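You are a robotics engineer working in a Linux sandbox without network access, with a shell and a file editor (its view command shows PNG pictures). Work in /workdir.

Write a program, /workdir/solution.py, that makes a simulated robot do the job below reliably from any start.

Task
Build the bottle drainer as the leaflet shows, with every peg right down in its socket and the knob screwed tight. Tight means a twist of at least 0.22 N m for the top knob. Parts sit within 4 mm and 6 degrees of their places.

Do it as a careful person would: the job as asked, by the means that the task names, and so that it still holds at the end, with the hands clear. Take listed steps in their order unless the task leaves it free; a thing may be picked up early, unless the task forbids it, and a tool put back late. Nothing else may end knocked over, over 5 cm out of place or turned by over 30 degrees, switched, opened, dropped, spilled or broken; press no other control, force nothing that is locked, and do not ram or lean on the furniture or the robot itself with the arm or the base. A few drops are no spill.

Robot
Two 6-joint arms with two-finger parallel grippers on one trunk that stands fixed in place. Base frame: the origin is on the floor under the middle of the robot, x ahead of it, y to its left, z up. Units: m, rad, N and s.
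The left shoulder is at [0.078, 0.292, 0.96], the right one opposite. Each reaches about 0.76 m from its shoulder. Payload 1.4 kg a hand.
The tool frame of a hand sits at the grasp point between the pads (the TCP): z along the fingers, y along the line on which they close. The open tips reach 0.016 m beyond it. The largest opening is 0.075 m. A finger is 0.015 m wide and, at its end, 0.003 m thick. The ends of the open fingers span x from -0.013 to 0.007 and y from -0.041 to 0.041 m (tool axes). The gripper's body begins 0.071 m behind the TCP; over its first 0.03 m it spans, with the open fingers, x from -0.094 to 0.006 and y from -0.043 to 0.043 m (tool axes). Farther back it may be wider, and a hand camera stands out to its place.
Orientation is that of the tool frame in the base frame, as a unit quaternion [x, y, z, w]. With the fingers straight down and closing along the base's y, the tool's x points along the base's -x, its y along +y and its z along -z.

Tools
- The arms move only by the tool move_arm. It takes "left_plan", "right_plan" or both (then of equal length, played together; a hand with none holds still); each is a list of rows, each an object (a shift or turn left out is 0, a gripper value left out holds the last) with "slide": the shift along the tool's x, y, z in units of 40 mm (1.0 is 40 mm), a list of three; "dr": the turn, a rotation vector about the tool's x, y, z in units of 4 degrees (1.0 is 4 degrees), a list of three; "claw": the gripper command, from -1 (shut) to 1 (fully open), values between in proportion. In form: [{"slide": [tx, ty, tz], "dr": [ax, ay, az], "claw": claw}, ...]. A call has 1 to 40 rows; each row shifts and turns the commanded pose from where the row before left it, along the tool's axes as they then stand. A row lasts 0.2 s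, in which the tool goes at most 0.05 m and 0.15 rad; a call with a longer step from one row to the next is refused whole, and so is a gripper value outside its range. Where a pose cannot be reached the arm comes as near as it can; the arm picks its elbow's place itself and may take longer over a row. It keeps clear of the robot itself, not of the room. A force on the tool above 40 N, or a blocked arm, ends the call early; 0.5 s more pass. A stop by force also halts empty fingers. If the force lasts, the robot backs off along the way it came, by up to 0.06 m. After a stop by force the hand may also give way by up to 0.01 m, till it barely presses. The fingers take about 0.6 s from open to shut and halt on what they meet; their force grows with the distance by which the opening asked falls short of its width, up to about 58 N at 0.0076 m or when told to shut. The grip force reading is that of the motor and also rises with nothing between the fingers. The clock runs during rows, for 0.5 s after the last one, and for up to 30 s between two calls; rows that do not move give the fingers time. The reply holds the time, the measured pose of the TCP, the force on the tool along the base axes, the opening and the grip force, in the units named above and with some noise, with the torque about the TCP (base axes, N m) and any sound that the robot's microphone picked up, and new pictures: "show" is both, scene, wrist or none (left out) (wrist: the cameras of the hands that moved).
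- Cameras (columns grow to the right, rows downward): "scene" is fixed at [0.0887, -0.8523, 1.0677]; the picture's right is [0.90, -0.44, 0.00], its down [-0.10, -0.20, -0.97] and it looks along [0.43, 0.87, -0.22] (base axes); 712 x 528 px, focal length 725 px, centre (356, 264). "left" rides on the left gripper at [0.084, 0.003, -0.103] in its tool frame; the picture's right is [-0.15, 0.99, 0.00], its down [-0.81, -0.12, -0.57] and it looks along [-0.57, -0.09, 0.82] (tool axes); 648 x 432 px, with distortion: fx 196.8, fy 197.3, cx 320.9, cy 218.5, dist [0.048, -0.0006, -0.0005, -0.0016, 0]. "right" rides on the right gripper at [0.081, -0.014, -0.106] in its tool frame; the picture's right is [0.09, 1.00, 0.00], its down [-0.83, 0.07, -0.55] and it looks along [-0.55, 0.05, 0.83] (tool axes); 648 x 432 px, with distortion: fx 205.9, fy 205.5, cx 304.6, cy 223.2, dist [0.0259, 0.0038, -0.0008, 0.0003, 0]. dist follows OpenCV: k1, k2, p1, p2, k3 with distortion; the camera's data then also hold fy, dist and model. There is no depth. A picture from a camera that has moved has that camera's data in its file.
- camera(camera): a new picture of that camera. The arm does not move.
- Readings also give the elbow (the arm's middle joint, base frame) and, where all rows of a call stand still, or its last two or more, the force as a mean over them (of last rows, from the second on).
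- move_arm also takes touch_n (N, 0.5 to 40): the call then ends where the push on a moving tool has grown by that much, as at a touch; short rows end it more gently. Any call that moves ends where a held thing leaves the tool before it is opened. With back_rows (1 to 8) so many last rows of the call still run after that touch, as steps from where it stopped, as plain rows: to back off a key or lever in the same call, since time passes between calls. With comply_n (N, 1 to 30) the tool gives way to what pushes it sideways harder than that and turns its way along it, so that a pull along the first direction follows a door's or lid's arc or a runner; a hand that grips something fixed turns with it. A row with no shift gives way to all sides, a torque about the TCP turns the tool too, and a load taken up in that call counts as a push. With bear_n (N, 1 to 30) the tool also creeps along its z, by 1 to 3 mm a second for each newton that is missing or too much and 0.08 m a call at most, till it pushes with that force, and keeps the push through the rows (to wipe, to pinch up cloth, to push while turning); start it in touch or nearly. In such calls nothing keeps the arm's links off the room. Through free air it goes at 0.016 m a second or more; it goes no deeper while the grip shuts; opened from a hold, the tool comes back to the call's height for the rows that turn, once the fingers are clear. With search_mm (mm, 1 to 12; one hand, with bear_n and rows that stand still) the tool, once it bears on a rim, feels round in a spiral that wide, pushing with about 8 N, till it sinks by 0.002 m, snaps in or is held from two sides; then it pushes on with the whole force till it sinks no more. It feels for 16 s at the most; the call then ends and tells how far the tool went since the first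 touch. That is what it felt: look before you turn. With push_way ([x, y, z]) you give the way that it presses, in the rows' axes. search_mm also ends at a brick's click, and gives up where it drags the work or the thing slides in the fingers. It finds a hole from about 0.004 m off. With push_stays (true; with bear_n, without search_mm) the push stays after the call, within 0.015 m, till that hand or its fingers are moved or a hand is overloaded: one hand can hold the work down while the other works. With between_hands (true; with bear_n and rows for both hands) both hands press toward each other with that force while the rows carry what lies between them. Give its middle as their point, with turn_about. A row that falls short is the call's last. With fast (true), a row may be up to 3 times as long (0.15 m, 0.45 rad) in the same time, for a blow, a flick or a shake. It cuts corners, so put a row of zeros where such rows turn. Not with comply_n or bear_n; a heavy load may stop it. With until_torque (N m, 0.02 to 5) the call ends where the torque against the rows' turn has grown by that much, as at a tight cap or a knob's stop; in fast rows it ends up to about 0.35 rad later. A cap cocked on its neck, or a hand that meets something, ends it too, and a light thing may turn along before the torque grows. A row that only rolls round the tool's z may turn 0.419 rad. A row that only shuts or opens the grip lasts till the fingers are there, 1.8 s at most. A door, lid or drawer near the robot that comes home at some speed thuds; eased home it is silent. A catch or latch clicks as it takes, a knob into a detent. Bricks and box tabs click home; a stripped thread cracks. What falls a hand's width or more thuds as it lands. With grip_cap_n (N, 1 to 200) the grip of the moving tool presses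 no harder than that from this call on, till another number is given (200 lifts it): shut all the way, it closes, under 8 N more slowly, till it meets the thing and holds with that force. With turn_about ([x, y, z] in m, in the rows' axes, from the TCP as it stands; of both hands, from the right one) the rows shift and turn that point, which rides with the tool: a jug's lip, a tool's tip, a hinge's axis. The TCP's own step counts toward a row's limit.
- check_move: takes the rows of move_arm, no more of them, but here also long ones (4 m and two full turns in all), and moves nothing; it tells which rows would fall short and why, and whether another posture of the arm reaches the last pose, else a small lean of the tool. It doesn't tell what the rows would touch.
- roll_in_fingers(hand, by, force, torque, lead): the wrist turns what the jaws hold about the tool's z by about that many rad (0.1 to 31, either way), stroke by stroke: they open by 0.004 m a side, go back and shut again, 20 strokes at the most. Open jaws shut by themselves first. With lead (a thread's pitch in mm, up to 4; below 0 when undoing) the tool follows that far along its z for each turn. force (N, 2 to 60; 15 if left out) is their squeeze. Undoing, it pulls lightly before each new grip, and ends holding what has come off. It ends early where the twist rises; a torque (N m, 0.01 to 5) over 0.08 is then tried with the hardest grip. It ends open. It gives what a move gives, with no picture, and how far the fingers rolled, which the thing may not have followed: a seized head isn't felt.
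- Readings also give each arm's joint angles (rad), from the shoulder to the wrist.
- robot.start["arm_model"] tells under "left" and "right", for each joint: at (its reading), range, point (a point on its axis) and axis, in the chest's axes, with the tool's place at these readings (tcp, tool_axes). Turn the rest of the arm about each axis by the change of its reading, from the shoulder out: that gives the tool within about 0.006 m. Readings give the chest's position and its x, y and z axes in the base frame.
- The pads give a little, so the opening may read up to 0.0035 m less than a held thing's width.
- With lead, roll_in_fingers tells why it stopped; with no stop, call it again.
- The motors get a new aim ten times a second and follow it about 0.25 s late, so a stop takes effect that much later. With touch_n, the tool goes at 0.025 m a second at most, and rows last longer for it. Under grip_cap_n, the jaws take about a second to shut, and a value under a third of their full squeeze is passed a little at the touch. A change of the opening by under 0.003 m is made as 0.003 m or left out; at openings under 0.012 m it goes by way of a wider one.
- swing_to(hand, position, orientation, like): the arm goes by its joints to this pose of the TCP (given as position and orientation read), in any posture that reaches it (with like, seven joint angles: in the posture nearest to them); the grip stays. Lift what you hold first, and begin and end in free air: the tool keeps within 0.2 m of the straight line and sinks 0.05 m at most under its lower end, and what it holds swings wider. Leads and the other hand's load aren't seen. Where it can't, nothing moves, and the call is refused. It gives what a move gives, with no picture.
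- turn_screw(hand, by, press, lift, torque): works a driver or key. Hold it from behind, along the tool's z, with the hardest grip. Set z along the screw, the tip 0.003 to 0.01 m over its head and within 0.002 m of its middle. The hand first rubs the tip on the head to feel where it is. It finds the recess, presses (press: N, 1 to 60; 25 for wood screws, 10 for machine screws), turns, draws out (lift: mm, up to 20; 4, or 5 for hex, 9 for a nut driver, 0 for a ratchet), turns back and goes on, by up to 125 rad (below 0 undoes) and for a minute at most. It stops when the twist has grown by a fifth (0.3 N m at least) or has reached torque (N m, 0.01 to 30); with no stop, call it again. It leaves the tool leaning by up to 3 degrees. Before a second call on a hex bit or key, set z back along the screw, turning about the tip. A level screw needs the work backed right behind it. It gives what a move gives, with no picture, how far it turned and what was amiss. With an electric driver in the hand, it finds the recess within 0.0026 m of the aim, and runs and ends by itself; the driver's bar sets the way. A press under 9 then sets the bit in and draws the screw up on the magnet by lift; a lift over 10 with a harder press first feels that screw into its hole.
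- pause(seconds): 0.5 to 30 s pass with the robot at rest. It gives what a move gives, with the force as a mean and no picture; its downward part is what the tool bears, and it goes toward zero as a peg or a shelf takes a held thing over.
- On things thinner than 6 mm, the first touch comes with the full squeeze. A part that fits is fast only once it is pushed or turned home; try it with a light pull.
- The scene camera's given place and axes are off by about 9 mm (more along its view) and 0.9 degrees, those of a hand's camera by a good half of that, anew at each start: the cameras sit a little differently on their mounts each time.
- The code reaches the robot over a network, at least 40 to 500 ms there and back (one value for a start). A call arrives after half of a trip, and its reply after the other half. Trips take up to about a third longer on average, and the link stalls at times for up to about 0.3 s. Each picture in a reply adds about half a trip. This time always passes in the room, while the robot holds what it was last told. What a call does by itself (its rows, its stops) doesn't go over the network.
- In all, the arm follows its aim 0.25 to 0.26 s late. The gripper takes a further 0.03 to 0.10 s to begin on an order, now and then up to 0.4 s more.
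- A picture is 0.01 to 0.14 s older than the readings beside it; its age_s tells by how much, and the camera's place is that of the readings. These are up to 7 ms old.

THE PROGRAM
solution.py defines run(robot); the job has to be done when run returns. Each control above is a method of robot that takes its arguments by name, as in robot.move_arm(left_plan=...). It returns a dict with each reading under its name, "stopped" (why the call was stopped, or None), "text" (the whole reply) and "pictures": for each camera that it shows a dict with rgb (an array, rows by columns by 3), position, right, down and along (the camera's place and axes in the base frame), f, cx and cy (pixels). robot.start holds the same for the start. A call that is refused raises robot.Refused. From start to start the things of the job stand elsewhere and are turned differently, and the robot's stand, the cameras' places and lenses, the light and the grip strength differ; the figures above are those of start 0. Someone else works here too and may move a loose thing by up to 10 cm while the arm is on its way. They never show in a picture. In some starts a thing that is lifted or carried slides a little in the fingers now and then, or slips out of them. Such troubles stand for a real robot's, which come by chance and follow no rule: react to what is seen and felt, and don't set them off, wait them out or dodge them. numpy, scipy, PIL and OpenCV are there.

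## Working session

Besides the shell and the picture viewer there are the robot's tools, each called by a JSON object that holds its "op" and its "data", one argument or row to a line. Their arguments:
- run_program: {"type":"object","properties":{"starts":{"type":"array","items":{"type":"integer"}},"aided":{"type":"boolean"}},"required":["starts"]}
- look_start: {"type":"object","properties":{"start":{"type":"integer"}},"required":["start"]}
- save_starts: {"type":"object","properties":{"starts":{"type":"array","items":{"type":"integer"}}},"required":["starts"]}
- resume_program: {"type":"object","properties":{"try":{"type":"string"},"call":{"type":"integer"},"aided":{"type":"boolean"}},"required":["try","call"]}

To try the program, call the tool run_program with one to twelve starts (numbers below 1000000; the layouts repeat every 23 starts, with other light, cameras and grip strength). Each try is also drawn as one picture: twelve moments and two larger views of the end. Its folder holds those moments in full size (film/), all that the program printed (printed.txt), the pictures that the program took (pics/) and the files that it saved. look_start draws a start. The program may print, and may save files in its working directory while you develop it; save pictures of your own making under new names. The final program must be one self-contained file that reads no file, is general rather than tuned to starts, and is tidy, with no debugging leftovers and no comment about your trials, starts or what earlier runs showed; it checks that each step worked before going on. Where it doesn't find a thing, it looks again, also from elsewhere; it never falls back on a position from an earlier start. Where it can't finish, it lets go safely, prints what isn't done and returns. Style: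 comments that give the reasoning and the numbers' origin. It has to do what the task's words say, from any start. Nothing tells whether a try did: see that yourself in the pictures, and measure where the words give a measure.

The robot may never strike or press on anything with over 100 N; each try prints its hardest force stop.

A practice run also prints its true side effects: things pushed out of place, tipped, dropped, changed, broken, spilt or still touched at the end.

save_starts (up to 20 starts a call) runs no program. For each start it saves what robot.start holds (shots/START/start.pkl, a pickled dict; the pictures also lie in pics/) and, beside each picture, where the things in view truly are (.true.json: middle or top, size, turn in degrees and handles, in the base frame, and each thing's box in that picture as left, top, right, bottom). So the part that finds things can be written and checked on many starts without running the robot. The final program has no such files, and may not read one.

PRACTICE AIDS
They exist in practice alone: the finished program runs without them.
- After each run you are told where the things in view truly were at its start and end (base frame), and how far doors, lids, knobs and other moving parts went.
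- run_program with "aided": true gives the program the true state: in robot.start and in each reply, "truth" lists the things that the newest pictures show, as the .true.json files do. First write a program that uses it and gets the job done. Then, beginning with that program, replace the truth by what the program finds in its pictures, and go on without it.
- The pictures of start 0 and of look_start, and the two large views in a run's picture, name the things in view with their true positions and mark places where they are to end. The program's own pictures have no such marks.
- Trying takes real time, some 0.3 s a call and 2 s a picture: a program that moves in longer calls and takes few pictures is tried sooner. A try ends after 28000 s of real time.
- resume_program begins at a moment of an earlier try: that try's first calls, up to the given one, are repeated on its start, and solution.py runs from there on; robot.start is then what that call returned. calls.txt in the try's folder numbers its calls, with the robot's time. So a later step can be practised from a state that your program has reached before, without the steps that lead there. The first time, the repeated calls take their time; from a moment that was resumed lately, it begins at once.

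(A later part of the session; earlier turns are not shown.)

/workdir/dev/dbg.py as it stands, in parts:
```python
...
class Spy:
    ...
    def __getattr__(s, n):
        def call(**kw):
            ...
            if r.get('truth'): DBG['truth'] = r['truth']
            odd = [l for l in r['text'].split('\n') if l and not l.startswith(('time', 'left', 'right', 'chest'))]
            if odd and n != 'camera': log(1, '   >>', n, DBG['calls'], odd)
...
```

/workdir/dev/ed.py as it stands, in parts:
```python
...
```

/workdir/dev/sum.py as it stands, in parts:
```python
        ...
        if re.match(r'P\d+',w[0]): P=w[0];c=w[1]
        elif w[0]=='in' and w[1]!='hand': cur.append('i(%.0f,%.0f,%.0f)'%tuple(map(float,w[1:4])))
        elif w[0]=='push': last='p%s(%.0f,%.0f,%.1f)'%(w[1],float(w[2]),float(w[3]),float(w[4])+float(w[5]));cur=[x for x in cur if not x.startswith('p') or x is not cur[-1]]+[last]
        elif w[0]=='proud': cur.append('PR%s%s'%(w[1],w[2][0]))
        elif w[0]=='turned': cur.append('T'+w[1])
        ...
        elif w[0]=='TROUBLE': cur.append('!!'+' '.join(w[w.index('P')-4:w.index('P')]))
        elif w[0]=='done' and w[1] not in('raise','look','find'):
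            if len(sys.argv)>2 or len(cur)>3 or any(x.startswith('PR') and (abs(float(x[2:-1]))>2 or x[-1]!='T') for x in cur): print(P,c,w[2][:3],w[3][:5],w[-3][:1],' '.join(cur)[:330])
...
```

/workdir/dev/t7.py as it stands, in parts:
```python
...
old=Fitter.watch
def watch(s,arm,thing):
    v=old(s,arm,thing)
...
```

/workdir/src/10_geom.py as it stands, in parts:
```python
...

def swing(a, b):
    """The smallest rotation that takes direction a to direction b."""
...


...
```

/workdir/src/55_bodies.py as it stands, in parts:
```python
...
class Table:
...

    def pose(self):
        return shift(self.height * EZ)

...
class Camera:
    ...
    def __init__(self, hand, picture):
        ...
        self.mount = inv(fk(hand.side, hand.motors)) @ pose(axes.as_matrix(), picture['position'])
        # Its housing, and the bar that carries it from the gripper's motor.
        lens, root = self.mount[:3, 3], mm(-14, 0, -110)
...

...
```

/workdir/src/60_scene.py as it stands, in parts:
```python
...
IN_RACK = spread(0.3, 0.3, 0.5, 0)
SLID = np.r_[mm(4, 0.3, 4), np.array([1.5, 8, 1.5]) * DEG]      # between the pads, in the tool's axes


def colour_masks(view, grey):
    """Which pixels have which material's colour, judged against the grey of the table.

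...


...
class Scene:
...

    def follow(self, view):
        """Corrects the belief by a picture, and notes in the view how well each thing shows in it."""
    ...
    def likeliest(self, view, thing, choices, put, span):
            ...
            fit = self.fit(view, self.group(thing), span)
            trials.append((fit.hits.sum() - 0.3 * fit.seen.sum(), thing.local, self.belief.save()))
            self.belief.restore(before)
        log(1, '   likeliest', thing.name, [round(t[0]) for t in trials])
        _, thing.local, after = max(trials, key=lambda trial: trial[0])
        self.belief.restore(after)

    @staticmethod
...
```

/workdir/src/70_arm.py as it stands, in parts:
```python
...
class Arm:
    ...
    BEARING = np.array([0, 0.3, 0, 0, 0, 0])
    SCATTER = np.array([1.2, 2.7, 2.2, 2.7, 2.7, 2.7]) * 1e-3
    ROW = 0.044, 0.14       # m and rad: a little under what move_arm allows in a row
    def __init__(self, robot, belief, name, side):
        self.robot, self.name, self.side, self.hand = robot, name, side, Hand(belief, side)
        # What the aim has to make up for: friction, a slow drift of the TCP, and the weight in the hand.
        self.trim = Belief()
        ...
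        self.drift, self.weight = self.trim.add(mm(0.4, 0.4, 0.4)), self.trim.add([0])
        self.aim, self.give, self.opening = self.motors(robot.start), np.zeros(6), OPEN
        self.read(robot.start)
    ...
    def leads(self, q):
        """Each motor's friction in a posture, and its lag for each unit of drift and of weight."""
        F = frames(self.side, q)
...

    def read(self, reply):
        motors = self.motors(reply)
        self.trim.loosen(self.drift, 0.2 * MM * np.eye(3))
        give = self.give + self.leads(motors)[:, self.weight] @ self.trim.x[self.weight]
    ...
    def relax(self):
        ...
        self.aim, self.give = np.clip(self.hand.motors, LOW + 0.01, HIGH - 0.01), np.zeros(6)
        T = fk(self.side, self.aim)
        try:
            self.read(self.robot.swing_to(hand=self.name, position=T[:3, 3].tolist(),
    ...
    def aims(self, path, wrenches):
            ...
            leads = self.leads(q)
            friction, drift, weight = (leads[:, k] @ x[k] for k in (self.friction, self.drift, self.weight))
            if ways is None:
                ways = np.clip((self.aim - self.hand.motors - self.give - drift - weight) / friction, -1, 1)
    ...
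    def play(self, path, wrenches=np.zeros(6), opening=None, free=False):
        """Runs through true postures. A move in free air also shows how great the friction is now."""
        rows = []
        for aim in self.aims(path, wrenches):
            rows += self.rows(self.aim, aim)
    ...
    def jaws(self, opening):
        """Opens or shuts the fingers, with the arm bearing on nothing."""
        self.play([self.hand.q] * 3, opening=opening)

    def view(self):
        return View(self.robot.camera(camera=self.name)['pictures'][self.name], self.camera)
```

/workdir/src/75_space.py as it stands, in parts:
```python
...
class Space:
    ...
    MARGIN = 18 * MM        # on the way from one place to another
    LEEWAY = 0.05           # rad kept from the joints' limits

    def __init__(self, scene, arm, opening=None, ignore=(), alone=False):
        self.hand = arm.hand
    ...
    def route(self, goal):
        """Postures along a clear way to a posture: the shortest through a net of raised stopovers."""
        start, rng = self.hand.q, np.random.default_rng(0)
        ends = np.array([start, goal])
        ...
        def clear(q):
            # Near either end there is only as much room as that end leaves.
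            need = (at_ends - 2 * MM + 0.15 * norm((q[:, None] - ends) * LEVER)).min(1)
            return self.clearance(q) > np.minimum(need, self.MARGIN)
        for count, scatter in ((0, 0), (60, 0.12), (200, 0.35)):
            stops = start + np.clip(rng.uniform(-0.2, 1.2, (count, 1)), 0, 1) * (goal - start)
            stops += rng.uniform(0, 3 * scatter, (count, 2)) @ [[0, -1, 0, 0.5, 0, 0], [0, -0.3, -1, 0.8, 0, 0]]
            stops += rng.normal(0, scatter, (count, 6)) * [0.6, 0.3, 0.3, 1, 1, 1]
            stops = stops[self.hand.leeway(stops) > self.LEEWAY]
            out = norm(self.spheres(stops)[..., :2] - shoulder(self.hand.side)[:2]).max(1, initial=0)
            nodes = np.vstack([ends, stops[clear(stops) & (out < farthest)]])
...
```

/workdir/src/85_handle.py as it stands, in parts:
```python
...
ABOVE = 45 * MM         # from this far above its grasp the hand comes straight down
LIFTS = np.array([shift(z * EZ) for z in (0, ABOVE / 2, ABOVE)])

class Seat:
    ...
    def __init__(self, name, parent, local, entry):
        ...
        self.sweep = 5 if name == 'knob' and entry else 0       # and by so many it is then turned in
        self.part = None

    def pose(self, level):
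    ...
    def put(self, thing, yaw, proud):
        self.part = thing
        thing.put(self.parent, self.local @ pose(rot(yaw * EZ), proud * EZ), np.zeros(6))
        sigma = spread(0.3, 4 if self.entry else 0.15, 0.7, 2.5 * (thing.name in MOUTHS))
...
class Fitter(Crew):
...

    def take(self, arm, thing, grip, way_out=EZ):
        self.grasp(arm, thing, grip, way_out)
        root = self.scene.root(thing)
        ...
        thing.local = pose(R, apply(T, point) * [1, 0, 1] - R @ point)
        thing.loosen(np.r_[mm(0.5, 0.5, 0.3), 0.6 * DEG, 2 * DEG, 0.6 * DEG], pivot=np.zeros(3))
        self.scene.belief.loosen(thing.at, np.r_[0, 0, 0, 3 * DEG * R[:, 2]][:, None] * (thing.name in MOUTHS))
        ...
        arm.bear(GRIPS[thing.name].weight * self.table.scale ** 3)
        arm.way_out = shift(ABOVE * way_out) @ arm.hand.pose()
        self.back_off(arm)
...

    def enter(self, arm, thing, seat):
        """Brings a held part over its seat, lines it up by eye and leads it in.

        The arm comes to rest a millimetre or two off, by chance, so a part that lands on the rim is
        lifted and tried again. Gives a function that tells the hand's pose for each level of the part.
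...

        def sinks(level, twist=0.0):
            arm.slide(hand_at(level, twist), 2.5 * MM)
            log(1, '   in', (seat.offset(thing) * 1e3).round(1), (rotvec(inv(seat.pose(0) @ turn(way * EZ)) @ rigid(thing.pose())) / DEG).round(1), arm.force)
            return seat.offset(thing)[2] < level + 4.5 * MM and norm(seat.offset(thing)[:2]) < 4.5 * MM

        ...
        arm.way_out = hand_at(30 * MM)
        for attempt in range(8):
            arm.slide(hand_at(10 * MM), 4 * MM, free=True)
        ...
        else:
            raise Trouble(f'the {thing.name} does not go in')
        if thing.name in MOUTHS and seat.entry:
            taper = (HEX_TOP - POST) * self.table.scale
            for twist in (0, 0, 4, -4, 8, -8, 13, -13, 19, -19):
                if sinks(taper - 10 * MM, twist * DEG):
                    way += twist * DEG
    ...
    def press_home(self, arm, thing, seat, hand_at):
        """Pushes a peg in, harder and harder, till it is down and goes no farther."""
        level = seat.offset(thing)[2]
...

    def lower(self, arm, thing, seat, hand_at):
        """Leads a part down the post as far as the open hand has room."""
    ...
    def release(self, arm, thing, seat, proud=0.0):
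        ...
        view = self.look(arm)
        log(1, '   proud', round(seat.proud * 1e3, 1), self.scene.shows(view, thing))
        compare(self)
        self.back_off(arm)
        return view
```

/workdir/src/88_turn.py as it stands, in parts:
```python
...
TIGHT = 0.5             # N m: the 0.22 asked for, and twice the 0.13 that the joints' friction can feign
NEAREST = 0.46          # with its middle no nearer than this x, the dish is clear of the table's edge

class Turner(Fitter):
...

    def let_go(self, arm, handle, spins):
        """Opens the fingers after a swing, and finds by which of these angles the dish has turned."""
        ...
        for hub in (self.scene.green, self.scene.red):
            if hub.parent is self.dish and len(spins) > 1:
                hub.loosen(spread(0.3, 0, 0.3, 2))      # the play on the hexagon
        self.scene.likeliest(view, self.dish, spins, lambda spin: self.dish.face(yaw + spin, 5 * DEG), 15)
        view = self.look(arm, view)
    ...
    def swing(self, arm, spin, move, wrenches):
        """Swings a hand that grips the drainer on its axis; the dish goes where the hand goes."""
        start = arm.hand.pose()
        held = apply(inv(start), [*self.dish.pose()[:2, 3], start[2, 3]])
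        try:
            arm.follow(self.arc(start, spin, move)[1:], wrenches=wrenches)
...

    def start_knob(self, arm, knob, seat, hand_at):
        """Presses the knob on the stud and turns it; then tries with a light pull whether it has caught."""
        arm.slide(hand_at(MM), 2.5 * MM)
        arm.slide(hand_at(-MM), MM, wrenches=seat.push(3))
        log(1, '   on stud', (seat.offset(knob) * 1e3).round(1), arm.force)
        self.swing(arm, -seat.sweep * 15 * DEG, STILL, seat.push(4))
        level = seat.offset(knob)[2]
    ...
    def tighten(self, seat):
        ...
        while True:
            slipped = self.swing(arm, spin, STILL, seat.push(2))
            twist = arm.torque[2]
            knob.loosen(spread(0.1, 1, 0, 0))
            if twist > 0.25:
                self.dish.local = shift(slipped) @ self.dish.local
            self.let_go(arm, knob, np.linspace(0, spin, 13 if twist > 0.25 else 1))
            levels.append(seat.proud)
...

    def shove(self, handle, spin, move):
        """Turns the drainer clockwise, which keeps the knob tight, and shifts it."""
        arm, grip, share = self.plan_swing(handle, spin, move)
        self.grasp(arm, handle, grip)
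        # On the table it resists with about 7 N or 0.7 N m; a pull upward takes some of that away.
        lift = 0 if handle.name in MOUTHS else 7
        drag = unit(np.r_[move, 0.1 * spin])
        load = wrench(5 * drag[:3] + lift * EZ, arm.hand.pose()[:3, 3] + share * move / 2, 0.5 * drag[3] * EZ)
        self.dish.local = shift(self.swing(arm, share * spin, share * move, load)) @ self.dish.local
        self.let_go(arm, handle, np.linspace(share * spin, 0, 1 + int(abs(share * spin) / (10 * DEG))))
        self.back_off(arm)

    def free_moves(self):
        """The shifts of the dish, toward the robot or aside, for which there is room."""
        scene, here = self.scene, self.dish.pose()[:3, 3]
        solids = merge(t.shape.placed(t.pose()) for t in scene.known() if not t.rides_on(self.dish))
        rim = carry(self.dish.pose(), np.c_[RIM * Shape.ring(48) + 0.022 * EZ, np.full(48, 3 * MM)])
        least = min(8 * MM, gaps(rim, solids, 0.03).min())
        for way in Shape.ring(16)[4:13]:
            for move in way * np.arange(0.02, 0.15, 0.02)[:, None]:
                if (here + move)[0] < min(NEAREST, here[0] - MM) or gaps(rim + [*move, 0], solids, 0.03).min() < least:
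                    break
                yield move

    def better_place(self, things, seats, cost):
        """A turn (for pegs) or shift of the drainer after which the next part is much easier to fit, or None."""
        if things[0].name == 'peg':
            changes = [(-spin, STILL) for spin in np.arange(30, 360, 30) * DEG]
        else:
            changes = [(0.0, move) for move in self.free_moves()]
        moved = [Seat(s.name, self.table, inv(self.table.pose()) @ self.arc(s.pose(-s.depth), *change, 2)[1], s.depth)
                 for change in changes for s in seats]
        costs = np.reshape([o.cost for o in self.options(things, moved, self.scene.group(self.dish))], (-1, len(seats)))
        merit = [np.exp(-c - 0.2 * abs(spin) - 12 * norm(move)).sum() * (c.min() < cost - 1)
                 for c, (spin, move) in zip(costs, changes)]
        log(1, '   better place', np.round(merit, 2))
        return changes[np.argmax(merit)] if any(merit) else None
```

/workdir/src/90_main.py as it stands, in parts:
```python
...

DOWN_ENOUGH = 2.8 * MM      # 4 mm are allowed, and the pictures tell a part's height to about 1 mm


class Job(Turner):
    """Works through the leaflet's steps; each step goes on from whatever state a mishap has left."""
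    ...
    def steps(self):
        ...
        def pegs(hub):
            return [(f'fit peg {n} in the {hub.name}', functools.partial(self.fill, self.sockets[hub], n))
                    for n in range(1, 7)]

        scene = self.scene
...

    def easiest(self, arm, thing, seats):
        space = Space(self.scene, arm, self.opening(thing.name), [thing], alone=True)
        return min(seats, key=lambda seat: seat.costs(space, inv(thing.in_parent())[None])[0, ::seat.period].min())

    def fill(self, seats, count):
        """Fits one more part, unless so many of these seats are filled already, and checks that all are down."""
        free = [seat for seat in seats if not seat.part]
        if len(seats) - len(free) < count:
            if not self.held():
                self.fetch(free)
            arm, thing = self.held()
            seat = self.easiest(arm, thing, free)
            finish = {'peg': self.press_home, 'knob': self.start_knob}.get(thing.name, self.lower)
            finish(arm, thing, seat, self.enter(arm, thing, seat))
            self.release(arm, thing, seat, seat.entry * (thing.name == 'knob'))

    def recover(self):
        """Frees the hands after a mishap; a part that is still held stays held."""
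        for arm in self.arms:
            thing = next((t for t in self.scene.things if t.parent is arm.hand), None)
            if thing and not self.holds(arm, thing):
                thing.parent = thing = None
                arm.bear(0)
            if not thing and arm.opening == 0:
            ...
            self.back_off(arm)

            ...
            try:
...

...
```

```bash
cd /workdir/dev && cat > e.py <<'E'
from ed import edit
edit('70',
('    SCATTER = np.array','    ROW ='),
'''    SCATTER = np.array([1.1, 1.6, 1.8, 2.3, 1.2, 1.2]) * 1e-3
    # The commanded pose (m, rad) jitters from call to call, and slowly drifts from the sum of the rows.
    JITTER, DRIFT = np.repeat([[0.45, 1.9], [0.15, 0.25]], 3, axis=1) * 1e-3
''',
('        # What the aim has to make up for','        self.aim, self.give, self.opening'),
'''        # What the aim has to make up for: friction, drift, the share of the arm's own weight that
        # each motor leaves unbalanced, and the weight in the hand.
        self.trim = Belief()
        self.friction = self.trim.add(0.15 * self.FRICTION, self.FRICTION)
        self.drift, self.balance, self.weight = map(self.trim.add, (3 * self.DRIFT, [0.018] * 6, [0]))
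''',
('        """Each motor\'s friction in a posture','    def read('),
'''        """How far each motor trails its aim in a posture, for each unit of each part of the trim."""
        F = frames(self.side, q)
        J, torques = jacobian(self.side, F), weight_torques(self.side, F)
        return np.c_[np.diag(1 + self.BEARING * np.abs(torques)), damped_inverse(J),
                     np.diag(torques / STIFFNESS), J[2] / STIFFNESS]

''',
'self.trim.loosen(self.drift, 0.2 * MM * np.eye(3))','self.trim.loosen(self.drift, np.diag(self.DRIFT))',
'''        T = fk(self.side, self.aim)
        try:''','''        self.trim.forget(self.drift)
        self.trim.loosen(self.drift, np.diag(3 * self.DRIFT))
        T = fk(self.side, self.aim)
        try:''',
'''            friction, drift, weight = (leads[:, k] @ x[k] for k in (self.friction, self.drift, self.weight))
''','''            friction, weight = (leads[:, k] @ x[k] for k in (self.friction, self.weight))
            drift = leads @ x - friction - weight
''',
('        rows = []\n        for aim','    def follow('),
'''        rows, motors = [], self.hand.motors
        for aim in self.aims(path, wrenches):
            rows += self.rows(self.aim, aim)
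            self.aim = aim
        rows.append({'slide': [0, 0, 0]})
        if opening is not None:
            self.opening, rows[0]['claw'] = opening, float(2 * opening / OPEN - 1)
        for first in range(0, len(rows), 40):
            try:
                reply = self.robot.move_arm(**{f'{self.name}_plan': rows[first:first + 40]})
                self.read(reply)
                why = reply['stopped'] or 'out of reach' in reply['text'] and 'out of reach'
            except self.robot.Refused as refusal:
                why = f'refused: {refusal}'
            if why:
                self.relax()
                raise Trouble(f'the {self.name} arm stopped short ({why})')
        if free:
            moved = self.hand.motors - motors if len(path) < 4 else path[-1] - path[-4]
            self.learn(np.sign(moved) * (np.abs(moved) > 0.002) * (np.abs(self.hand.motors - motors) > 0.002))

    def learn(self, ways):
        """Updates the trim after a free move that ended going these ways; a joint at rest tells little."""
        leads = self.leads(self.hand.motors)
        resting = (ways == 0) * 0.65 * (leads[:, self.friction] @ self.FRICTION)
        jitter = leads[:, self.drift] * self.JITTER
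        leads[:, self.friction] *= ways
        log(3, 'LAG', self.side, *self.hand.motors.round(3), *ways, *((self.aim - self.hand.motors) * 1e3).round(1), self.hand.gap, *(leads @ self.trim.x * 1e3).round(1), *(self.trim.x[6:18] * 1e3).round(1), self.trim.x[-1].round(2))
        self.trim.measure(leads, self.aim - self.hand.motors,
                          np.diag(self.SCATTER ** 2 + resting ** 2) + jitter @ jitter.T)

''',
('        """Opens or shuts the fingers, with','    def view('),
'''        """Opens or shuts the fingers. Any push is ended first, or the sprung arm would leap."""
        if self.give.any():
            self.play([self.hand.q] * 3)
        self.play([self.hand.q] * 3, opening=opening)

''')
edit('55',
('        # Its housing, and the bar','    def pose(self):\n        return self.hand.pose() @ self.mount'),
'''        # Its housing, a cube of 24 mm behind the lens, and the bar that carries it from the gripper's motor.
        root, housing = mm(-14, 0, -110), apply(self.mount, mm(0, 0, -12))
        corners = np.array(list(itertools.product((-1, 1), repeat=3))) @ self.mount[:3, :3].T
        self.shape = Shape()
        self.shape.solid(housing + 16 * MM * corners)
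        self.shape.solid([p + mm(0, y, z) for p in (root, housing) for y in (-9, 9) for z in (-9, 9)])
        self.shape.beads(root, housing, 9 * MM)
        for corner in housing + 7 * MM * corners:
            self.shape.beads(corner, corner, 9 * MM)

''')
edit('75',
"start, rng = self.hand.q, np.random.default_rng(0)","start, rng = self.hand.q, self.DICE",
"    LEEWAY = 0.05           # rad kept from the joints' limits\n","    LEEWAY = 0.05           # rad kept from the joints' limits\n    DICE = np.random.default_rng(0)\n",
('            need = (at_ends','            stops = start + np.clip'),
'''            need = (at_ends - 2 * MM + 8 * margin * norm((q[:, None] - ends) * LEVER)).min(1)
            return self.clearance(q) > np.minimum(need, margin)

        for count, scatter, margin in ((0, 0, self.MARGIN), (60, 0.12, self.MARGIN), (200, 0.35, self.MARGIN),
                                       (200, 0.2, self.MARGIN / 3)):
''',
'''            stops = stops[self.hand.leeway(stops) > self.LEEWAY]
''','''            # Some more lie all round both ends, to lead out of tight places.
            near = np.tile(fk(self.hand.side, ends), (count // 5, 1, 1))
            near[:, :3, 3] += 0.05 * unit(rng.normal(0.7 * EZ, 1, (len(near), 3)))
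            stops = np.vstack([stops, self.hand.solve(near)])
            stops = stops[self.hand.leeway(stops) > self.LEEWAY]
''')
edit('60',
'''def colour_masks''','''GRIPPED = np.r_[mm(0.5, 0.5, 0.3), np.array([0.6, 2, 0.6]) * DEG]


def colour_masks''',
'''in the tool's axes


GRIPPED''','''in the tool's axes
GRIPPED''',
'''            trials.append((fit.hits.sum() - 0.3 * fit.seen.sum(), thing.local, self.belief.save()))''',
'''            trials.append((fit.hits.sum() - 0.3 * fit.seen.sum(), thing.local, self.belief.save(), fit))''',
'''        _, thing.local, after = max(trials, key=lambda trial: trial[0])
        self.belief.restore(after)
''','''        _, thing.local, after, fit = max(trials, key=lambda trial: trial[0])
        self.belief.restore(after)
        return fit

    def find_tip(self, view, peg):
        """Finds how far a peg that is held over a hub has pivoted between the pads.

        The edge of its tip is easily mistaken for the socket's, so this goes by where the wood's
        colour gives way to green, to red or to the dark of the hole.
        """
        pivots = np.arange(-14, 14, 0.4) * DEG
        T = inv(view.camera.pose()) @ peg.parent.pose() @ hinge(1, pivots) @ peg.in_parent()
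        tips = np.c_[5 * MM * unit(inv(T)[:, :3, 3] * [1, 1, 0]), np.ones(len(T))]
        colour = np.log(sample(view.smooth, view.project((T @ tips[..., None])[:, :3, 0])) + 10)
        r, g, b = (colour - np.median(colour[:12], axis=0)).T
        wood = (r - g > -0.2) & (r - g < 0.35) & (r + g + b > -3)
        pivot = pivots[np.cumsum(wood - 0.5).argmax()]
        log(1, '   tip', round(pivot / DEG, 1))
        if abs(pivot) > 1.5 * DEG and pivot < pivots[-1]:
            peg.put(peg.parent, turn(pivot * EY) @ peg.in_parent(), GRIPPED, pivot=np.zeros(3))
''')
edit('85',
"thing.loosen(np.r_[mm(0.5, 0.5, 0.3), 0.6 * DEG, 2 * DEG, 0.6 * DEG], pivot=np.zeros(3))","thing.loosen(GRIPPED, pivot=np.zeros(3))",
"        self.part = None\n","        self.part, self.checked = None, False\n",
"        self.part = thing\n","        self.part, self.checked = thing, False\n",
"LIFTS = np.array","DOWN_ENOUGH = 2.8 * MM      # 4 mm are allowed, and the pictures tell a part's height to about 1 mm\nLIFTS = np.array",
"def take(self, arm, thing, grip, way_out=EZ):\n        self.grasp(arm, thing, grip, way_out)","def take(self, arm, thing, grip, way_out=ABOVE * EZ):\n        self.grasp(arm, thing, grip, unit(way_out))",
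"arm.way_out = shift(ABOVE * way_out) @","arm.way_out = shift(way_out) @",
('    def watch(','    def enter('),
'''    def watch(self, arm, thing, over=None):
        """Looks how a part sits in the fingers, and at whatever else is in view."""
        if not self.holds(arm, thing):
            raise Trouble(f'the {thing.name} slipped out of the fingers')
        thing.loosen(0.3 * GRIPPED * [1, 1, 1, 1, 2.5 if thing.name == 'peg' else 1, 1], pivot=np.zeros(3))
        view = arm.view()
        if over in (self.scene.green, self.scene.red):
            self.scene.find_tip(view, thing)
        return self.look(arm, view)

''',
('        The arm comes to rest a millimetre','        def sinks('),
'''        The arm comes to rest a millimetre or two off, by chance. So the part goes down in small steps:
        the first ones teach the arm its lag, and each of the last is another chance at a light force.
        Gives a function that tells the hand's pose for each level of the part.
        """
        def hand_at(level, twist=0.0, aside=(0, 0, 0)):
            return seat.pose(level) @ turn((way + twist) * EZ) @ inv(thing.in_parent()) @ shift(aside)

''',
'''        def sinks(level, twist=0.0):
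            arm.slide(hand_at(level, twist), 2.5 * MM)''','''        def sinks(level, **how):
            arm.slide(hand_at(level, **how), 2.5 * MM)''',
"norm(seat.offset(thing)[:2]) < 4.5 * MM","norm(seat.offset(thing)[:2]) < 6 * MM",
('        for attempt in range(8):',"        else:\n            raise Trouble(f'the {thing.name} does not go in')"),
'''        for aside in mm((0, 0, 0), (0, 0, 0), (-2, 0, 0), (2, 0, 0), (0, -1.5, 0), (0, 1.5, 0)):
            arm.slide(hand_at(10 * MM), 4 * MM, free=True)
            self.watch(arm, thing, seat.parent)
            log(1, '   at 10', (seat.offset(thing) * 1e3).round(1))
            for level in mm(7, 4.5, 2.5, 1.5, 1):
                arm.slide(hand_at(level, aside=aside), 2.5 * MM, free=level > 2 * MM)
                log(1, '   near', (seat.offset(thing) * 1e3).round(1))
                if level < 3 * MM and norm(seat.offset(thing)[:2]) < 1.3 * MM + norm(aside):
                    break
            if seat.entry < 10 * MM or [sinks(level, aside=aside) for level in mm(-2.5, -4, -5.5, -8)][-1]:
                break
            self.scene.root(seat.parent).loosen(spread(1, 0, 0, 1))
''',
"sinks(taper - 10 * MM, twist * DEG)","sinks(taper - 10 * MM, twist=twist * DEG)",
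('        """Pushes a peg in, harder','    def lower('),
'''        """Pushes a peg in, harder and harder, till it is down."""
        # Aiming 3 mm ahead adds up to 8 N; from about 30 N on the peg slides between the pads.
        force = 4
        while force < 26:
            before = seat.offset(thing)[2]
            arm.slide(hand_at(before - 3 * MM), MM, wrenches=seat.push(force))
            *aside, level = seat.offset(thing)
            log(1, '   push', force, (seat.offset(thing) * 1e3).round(1), round(seat.depth * 1e3, 1), (arm.force @ seat.pose(0)[:3, :3]).round(1))
            if np.hypot(*aside) > 12 * MM or force < 15 and level < -seat.depth - 6 * MM:
                raise Trouble('the peg has missed its socket')
            if force >= 10 and level < 1.5 * MM - seat.depth and (level > before - MM or force >= 19):
                return
            force += 3 * (level > before - 5 * MM)

''',
('        log(1, \'   proud\'',None),
'''        compare(self)
        if seat.entry > 10 * MM:
            seat.checked = self.gauge(view, seat) < DOWN_ENOUGH
        self.back_off(arm)

    def gauge(self, view, seat):
        """How far a view shows a part to be from right down; inf if it doesn't show the part there."""
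        thing, was = seat.part, (seat.part.local, self.scene.belief.save())
        yaw = heading(inv(seat.local) @ thing.in_parent())
        # A peg's sides fit at any depth, and only its end tells, so each depth is tried.
        for deepest in (SOCKET, seat.entry):
            fit = self.scene.likeliest(view, thing, np.arange(0, deepest, 5 * MM), lambda z: seat.put(thing, yaw, z), 0)
            doubt = np.sqrt(np.trace(self.scene.belief.P[thing.at, thing.at][:3, :3]))
            log(1, '   proud', round(seat.proud * 1e3, 1), round(fit.score, 2), round(fit.seen.sum()), round(doubt * 1e3, 1))
            if fit.score > enough(thing) and doubt < 1.5 * MM:
                return abs(seat.proud)
        thing.local = was[0]
        self.scene.belief.restore(was[1])
        return np.inf
''')
E
python e.py; sed -n '/def beads/,/^$/p;/def solid/,/^$/p' ../src/20_shape.py
```

```text
def beads(a, b, r, least=0.0):
    """A row of overlapping balls from a to b."""
    n = 1 + int(np.ceil(norm(b - a) / max(1.3 * r, least)))
    return np.c_[np.linspace(a, b, n), np.full(n, r)]

    def solid(self, corners):
        corners = np.asarray(corners, float)
        faces = ConvexHull(corners).equations
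        faces = faces[[i for i, f in enumerate(faces) if not np.any(norm(faces[:i] - f) < 1e-6)]]
        self.planes = np.concatenate([self.planes, np.resize(faces, (1, self.PLANES, 4))])
        middle = corners.mean(0)
        self.bounds = np.vstack([self.bounds, [*middle, norm(corners - middle).max()]])

    def beads(self, a, b, r, least=0.0):
        self.balls = np.vstack([self.balls, beads(a, b, r, least)])
```

```bash
cd /workdir/dev && cat > e.py <<'E'
from ed import edit
edit('85',
"        self.part, self.checked = None, False\n","        self.allowed = DOWN_ENOUGH + entry * (name == 'knob')   # how proud it may be when it is let go\n        self.part, self.checked = None, False\n",
'''        if seat.entry > 10 * MM:
            seat.checked = self.gauge(view, seat) < DOWN_ENOUGH
''','''        seat.checked = not seat.entry or self.gauge(view, seat) < seat.allowed
''',
"for deepest in (SOCKET, seat.entry):","for deepest in sorted({SOCKET, max(SOCKET, seat.entry)}):",
"if fit.score > enough(thing) and doubt","if fit.score > (0.47 if thing.name == 'peg' else 0.33) and doubt",
)
edit('88',
"NEAREST =","SWAY = 20 * MM          # how far the dish is slid to and fro while it is turned\nNEAREST =",
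('    def swing(','    def start_knob'),
'''    def swing(self, arm, spin, wrenches):
        """Swings a hand that grips the knob round the post."""
        try:
            arm.follow(self.arc(arm.hand.pose(), spin)[1:], wrenches=wrenches)
        finally:
            arm.way_out = LIFTS[-1] @ arm.hand.pose()
        log(1, '   swung', arm.force, arm.torque, arm.hand.gap)

    def dragged(self, arm, start):
        """How far a hand that grips the drainer has shifted the post since it had this pose."""
        post = np.r_[self.dish.pose()[:2, 3], start[2, 3]]
        return (apply(arm.hand.pose() @ inv(start), post) - post) * [1, 1, 0]

''',
"        arm.slide(hand_at(MM), 2.5 * MM)\n","",
"self.swing(arm, -seat.sweep * 15 * DEG, STILL, seat.push(4))","self.swing(arm, -seat.sweep * 15 * DEG, seat.push(4))",
"            slipped = self.swing(arm, spin, STILL, seat.push(2))\n","            start = arm.hand.pose()\n            self.swing(arm, spin, seat.push(2))\n",
"shift(slipped)","shift(self.dragged(arm, start))",
('    def shove(','    def better_place'),
'''    def shove(self, handle, spin, move):
        """Turns the drainer clockwise, which keeps the knob tight, and shifts it.

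        The heavy dish takes 0.75 N m to turn, and at 0.5 N m the post's hexagon pries the fingers
        open. While it slides it turns much more easily, so it is walked round, to and fro.
        """
        arm, grip, share = self.plan_swing(handle, spin, move)
        spin, move = share * spin, share * move
        sway = max(SWAY * Shape.ring(12), key=lambda m: self.room(m + move / 2) - 0.1 * m[0]) * (spin != 0)
        self.grasp(arm, handle, grip)
        stations = list(self.arc(arm.hand.pose(), spin, move, 2 + int(abs(spin) / (11 * DEG) + norm(move) / 0.02))[1:])
        lift, drag, gap = 0 if handle.name in MOUTHS else 7, 9, arm.hand.gap
        for step in range(2 * len(stations) + 4):
            start, target = arm.hand.pose(), shift(sway * (step % 2 == 0)) @ stations[0]
            way = unit((target - start)[:3, 3] * [1, 1, 0])
            arm.slide(target, 5 * MM, wrenches=wrench(drag * way + lift * EZ, target[:3, 3], 0.4 * np.sign(spin) * EZ))
            turned = turn(rotvec(arm.hand.pose() @ inv(start)) * EZ)
            self.dish.local = shift(self.dragged(arm, start)) @ self.dish.local @ turned
            arm.way_out = LIFTS[-1] @ arm.hand.pose()
            # The arm gives by 3 mm for each newton of friction that wasn't allowed for.
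            short = (target - arm.hand.pose())[:3, 3] @ way
            drag = np.clip(drag + 0.6 * short / (3 * MM), 3, 20)
            log(1, '   walk', len(stations), round(short * 1e3, 1), round(drag, 1), ((arm.hand.pose() - target)[:3, 3] * 1e3).round(1), arm.force, arm.torque[2], round((arm.hand.gap - gap) * 1e3, 1))
            if arm.hand.gap < gap + 0.9 * MM and short < 6 * MM:
                if len(stations) == 1 and (step % 2 or not spin):
                    break
                stations = stations[1:] or stations
        # Only the round knob can have slipped between the pads.
        slips = np.arange(0, -spin * (handle.name == 'knob') + DEG, 10 * DEG)
        self.let_go(arm, handle, slips)
        self.back_off(arm)

    def room(self, move):
        """The gap, up to 12 mm, that the dish would have to the things around it after a shift."""
        solids = merge(t.shape.placed(t.pose()) for t in self.scene.known() if not t.rides_on(self.dish))
        rim = np.c_[RIM * Shape.ring(48) + 0.022 * EZ, np.full(48, 3 * MM)]
        return gaps(carry(shift(move) @ self.dish.pose(), rim), solids, 12 * MM).min()

    def free_moves(self):
        """The shifts of the dish, toward the robot or aside, for which there is room."""
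        x, least = self.dish.pose()[0, 3], min(8 * MM, self.room(STILL))
        for way in Shape.ring(16)[4:13]:
            for move in way * np.arange(0.02, 0.15, 0.02)[:, None]:
                if x + move[0] < min(NEAREST, x - MM) or self.room(move) < least:
                    break
                yield move

''',
"            if hub.parent is self.dish and len(spins) > 1:\n                hub.loosen(spread(0.3, 0, 0.3, 2))      # the play on the hexagon\n",
"            if hub.parent is self.dish and moved:\n                hub.loosen(spread(0.3, 0, 0.3, 2))      # the play on the hexagon\n",
"def let_go(self, arm, handle, spins):","def let_go(self, arm, handle, spins, moved=True):",
"np.linspace(0, spin, 13 if twist > 0.25 else 1))","np.linspace(0, spin, 13 if twist > 0.25 else 1), twist > 0.25)",
)
edit('90',
('DOWN_ENOUGH','class Job'),'',
'''                    for n in range(1, 7)]
''','''                    for n in range(1, 7)] + [
                (f'look over the {hub.name}', lambda: self.inspect(hub)),
                (f'get every peg of the {hub.name} right down', lambda: self.fill(self.sockets[hub], 6))]
''',
('    def easiest(','    def recover('),
'''    def easiest(self, arm, thing, seats):
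        """Of these seats, the one to which a part is brought most easily as it is held; None if to none."""
        space = Space(self.scene, arm, self.opening(thing.name), [thing], alone=True)
        costs = [seat.costs(space, inv(thing.in_parent())[None])[0, ::seat.period].min() for seat in seats]
        return seats[np.argmin(costs)] if np.isfinite(costs).any() else None

    def set_down(self):
        """Puts a held part back: a peg into a rack, anything else where a part has stood."""
        if not self.held():
            return
        arm, thing = self.held()
        if thing.name == 'peg':
            seats = [Seat('peg', rack, T, RACK_TOP - T[2, 3]) for rack in self.scene.racks for T in RACK_HOLES]
        else:
            seats = [Seat(thing.name, self.table, T, 0) for T in self.spots]
        seat = self.easiest(arm, thing, [seat for seat in seats if self.vacant(seat, thing)])
        if not seat:
            raise Trouble(f'there is no place to put the {thing.name} down')
        self.lower(arm, thing, seat, self.enter(arm, thing, seat))
        self.release(arm, thing, seat)

    def vacant(self, seat, thing):
        solids = merge(t.shape.placed(t.pose()) for t in self.scene.known() if t not in (thing, seat.parent))
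        return gaps(carry(seat.pose(0), thing.shape.balls), solids, 0.01).min() > 5 * MM

    def fill(self, seats, count):
        """Fits parts till so many of these seats are filled, and checks that each is right down."""
        while True:
            if not self.held():
                for seat in seats:
                    self.settle(seat)
            free = [seat for seat in seats if not seat.part]
            if len(seats) - len(free) >= count:
                return
            if not self.held():
                self.fetch(free)
            arm, thing = self.held()
            seat = self.easiest(arm, thing, free)
            if not seat:
                self.set_down()
                raise Trouble(f"the {thing.name} couldn't be fitted as it sat in the fingers")
            finish = {'peg': self.press_home, 'knob': self.start_knob}.get(thing.name, self.lower)
            finish(arm, thing, seat, self.enter(arm, thing, seat))
            self.release(arm, thing, seat, seat.entry * (thing.name == 'knob'))

    def settle(self, seat):
        """Looks from up to three sides whether a part is down; if it is stuck, takes it out to try anew."""
        thing, heights = seat.part, []
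        for aside in (0, 40, -40):
            if not thing or seat.checked:
                return
            point = apply(thing.pose(), GRIPS[thing.name].height * EZ)
            heights.append(self.gauge(self.look_at(self.nearest(point)[0], point, 0.18, 35 * DEG, aside * DEG), seat))
            seat.checked = heights[-1] < seat.allowed
        if seat.checked:
            return
        if np.isfinite(heights).sum() < 2:
            thing.parent = seat.part = None
            raise Trouble(f'the {thing.name} is not in its seat')
        (option,) = self.options([thing], [seat])
        if np.isinf(option.cost):
            raise Trouble(f"the {thing.name} is not right down, and no hand can get at it")
        try:
            self.take(option.arm, thing, option.grip, (20 * MM - seat.offset(thing)[2]) * seat.pose(0)[:3, 2])
        finally:
            seat.part = thing if thing.parent is seat.parent else None
        raise Trouble(f'the {thing.name} was not right down')

    def inspect(self, hub):
        """Gauges all of a hub's pegs once more, in one picture."""
        point = apply(hub.pose(), 0.07 * EZ)
        view = self.look_at(self.nearest(point)[0], point, 0.22, 35 * DEG)
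        for seat in self.sockets[hub]:
            seat.checked = self.gauge(view, seat) < seat.allowed

''',
"attempts=6","attempts=8",
"    job.persist('clear the hands","    job.persist('put down what is held', job.set_down)\n    job.persist('clear the hands")
edit('dbg.py',"if l and not l.startswith(('time', 'left', 'right', 'chest'))","if l and not l.startswith(('time', 'left', 'right', 'chest', 'stops so far'))")
edit('sum.py',"cur.append('PR%s%s'%(w[1],w[2][0]))","cur.append('PR%s%s'%(w[1],'T' if float(w[2])>.47 and float(w[4])<1.5 else 'F'))",
"        elif w[0]=='in' and w[1]!='hand': cur.append('i(%.0f,%.0f,%.0f)'%tuple(map(float,w[1:4])))",
"        elif w[0]=='near': k=0\n        elif w[0]=='in' and w[1]!='hand':\n            k+=1\n            if k>3: cur.append('i(%.0f,%.0f,%.0f)'%tuple(map(float,w[1:4])))\n        elif w[0]=='tip' and abs(float(w[1]))>1.5: cur.append('tip'+w[1])",
"w[1] not in('raise','look','find')","w[1] not in('raise','find') and w[-2]!='table'")
E
python e.py; cd ..; python dev/build.py dev
```

```text
2335 lines
```

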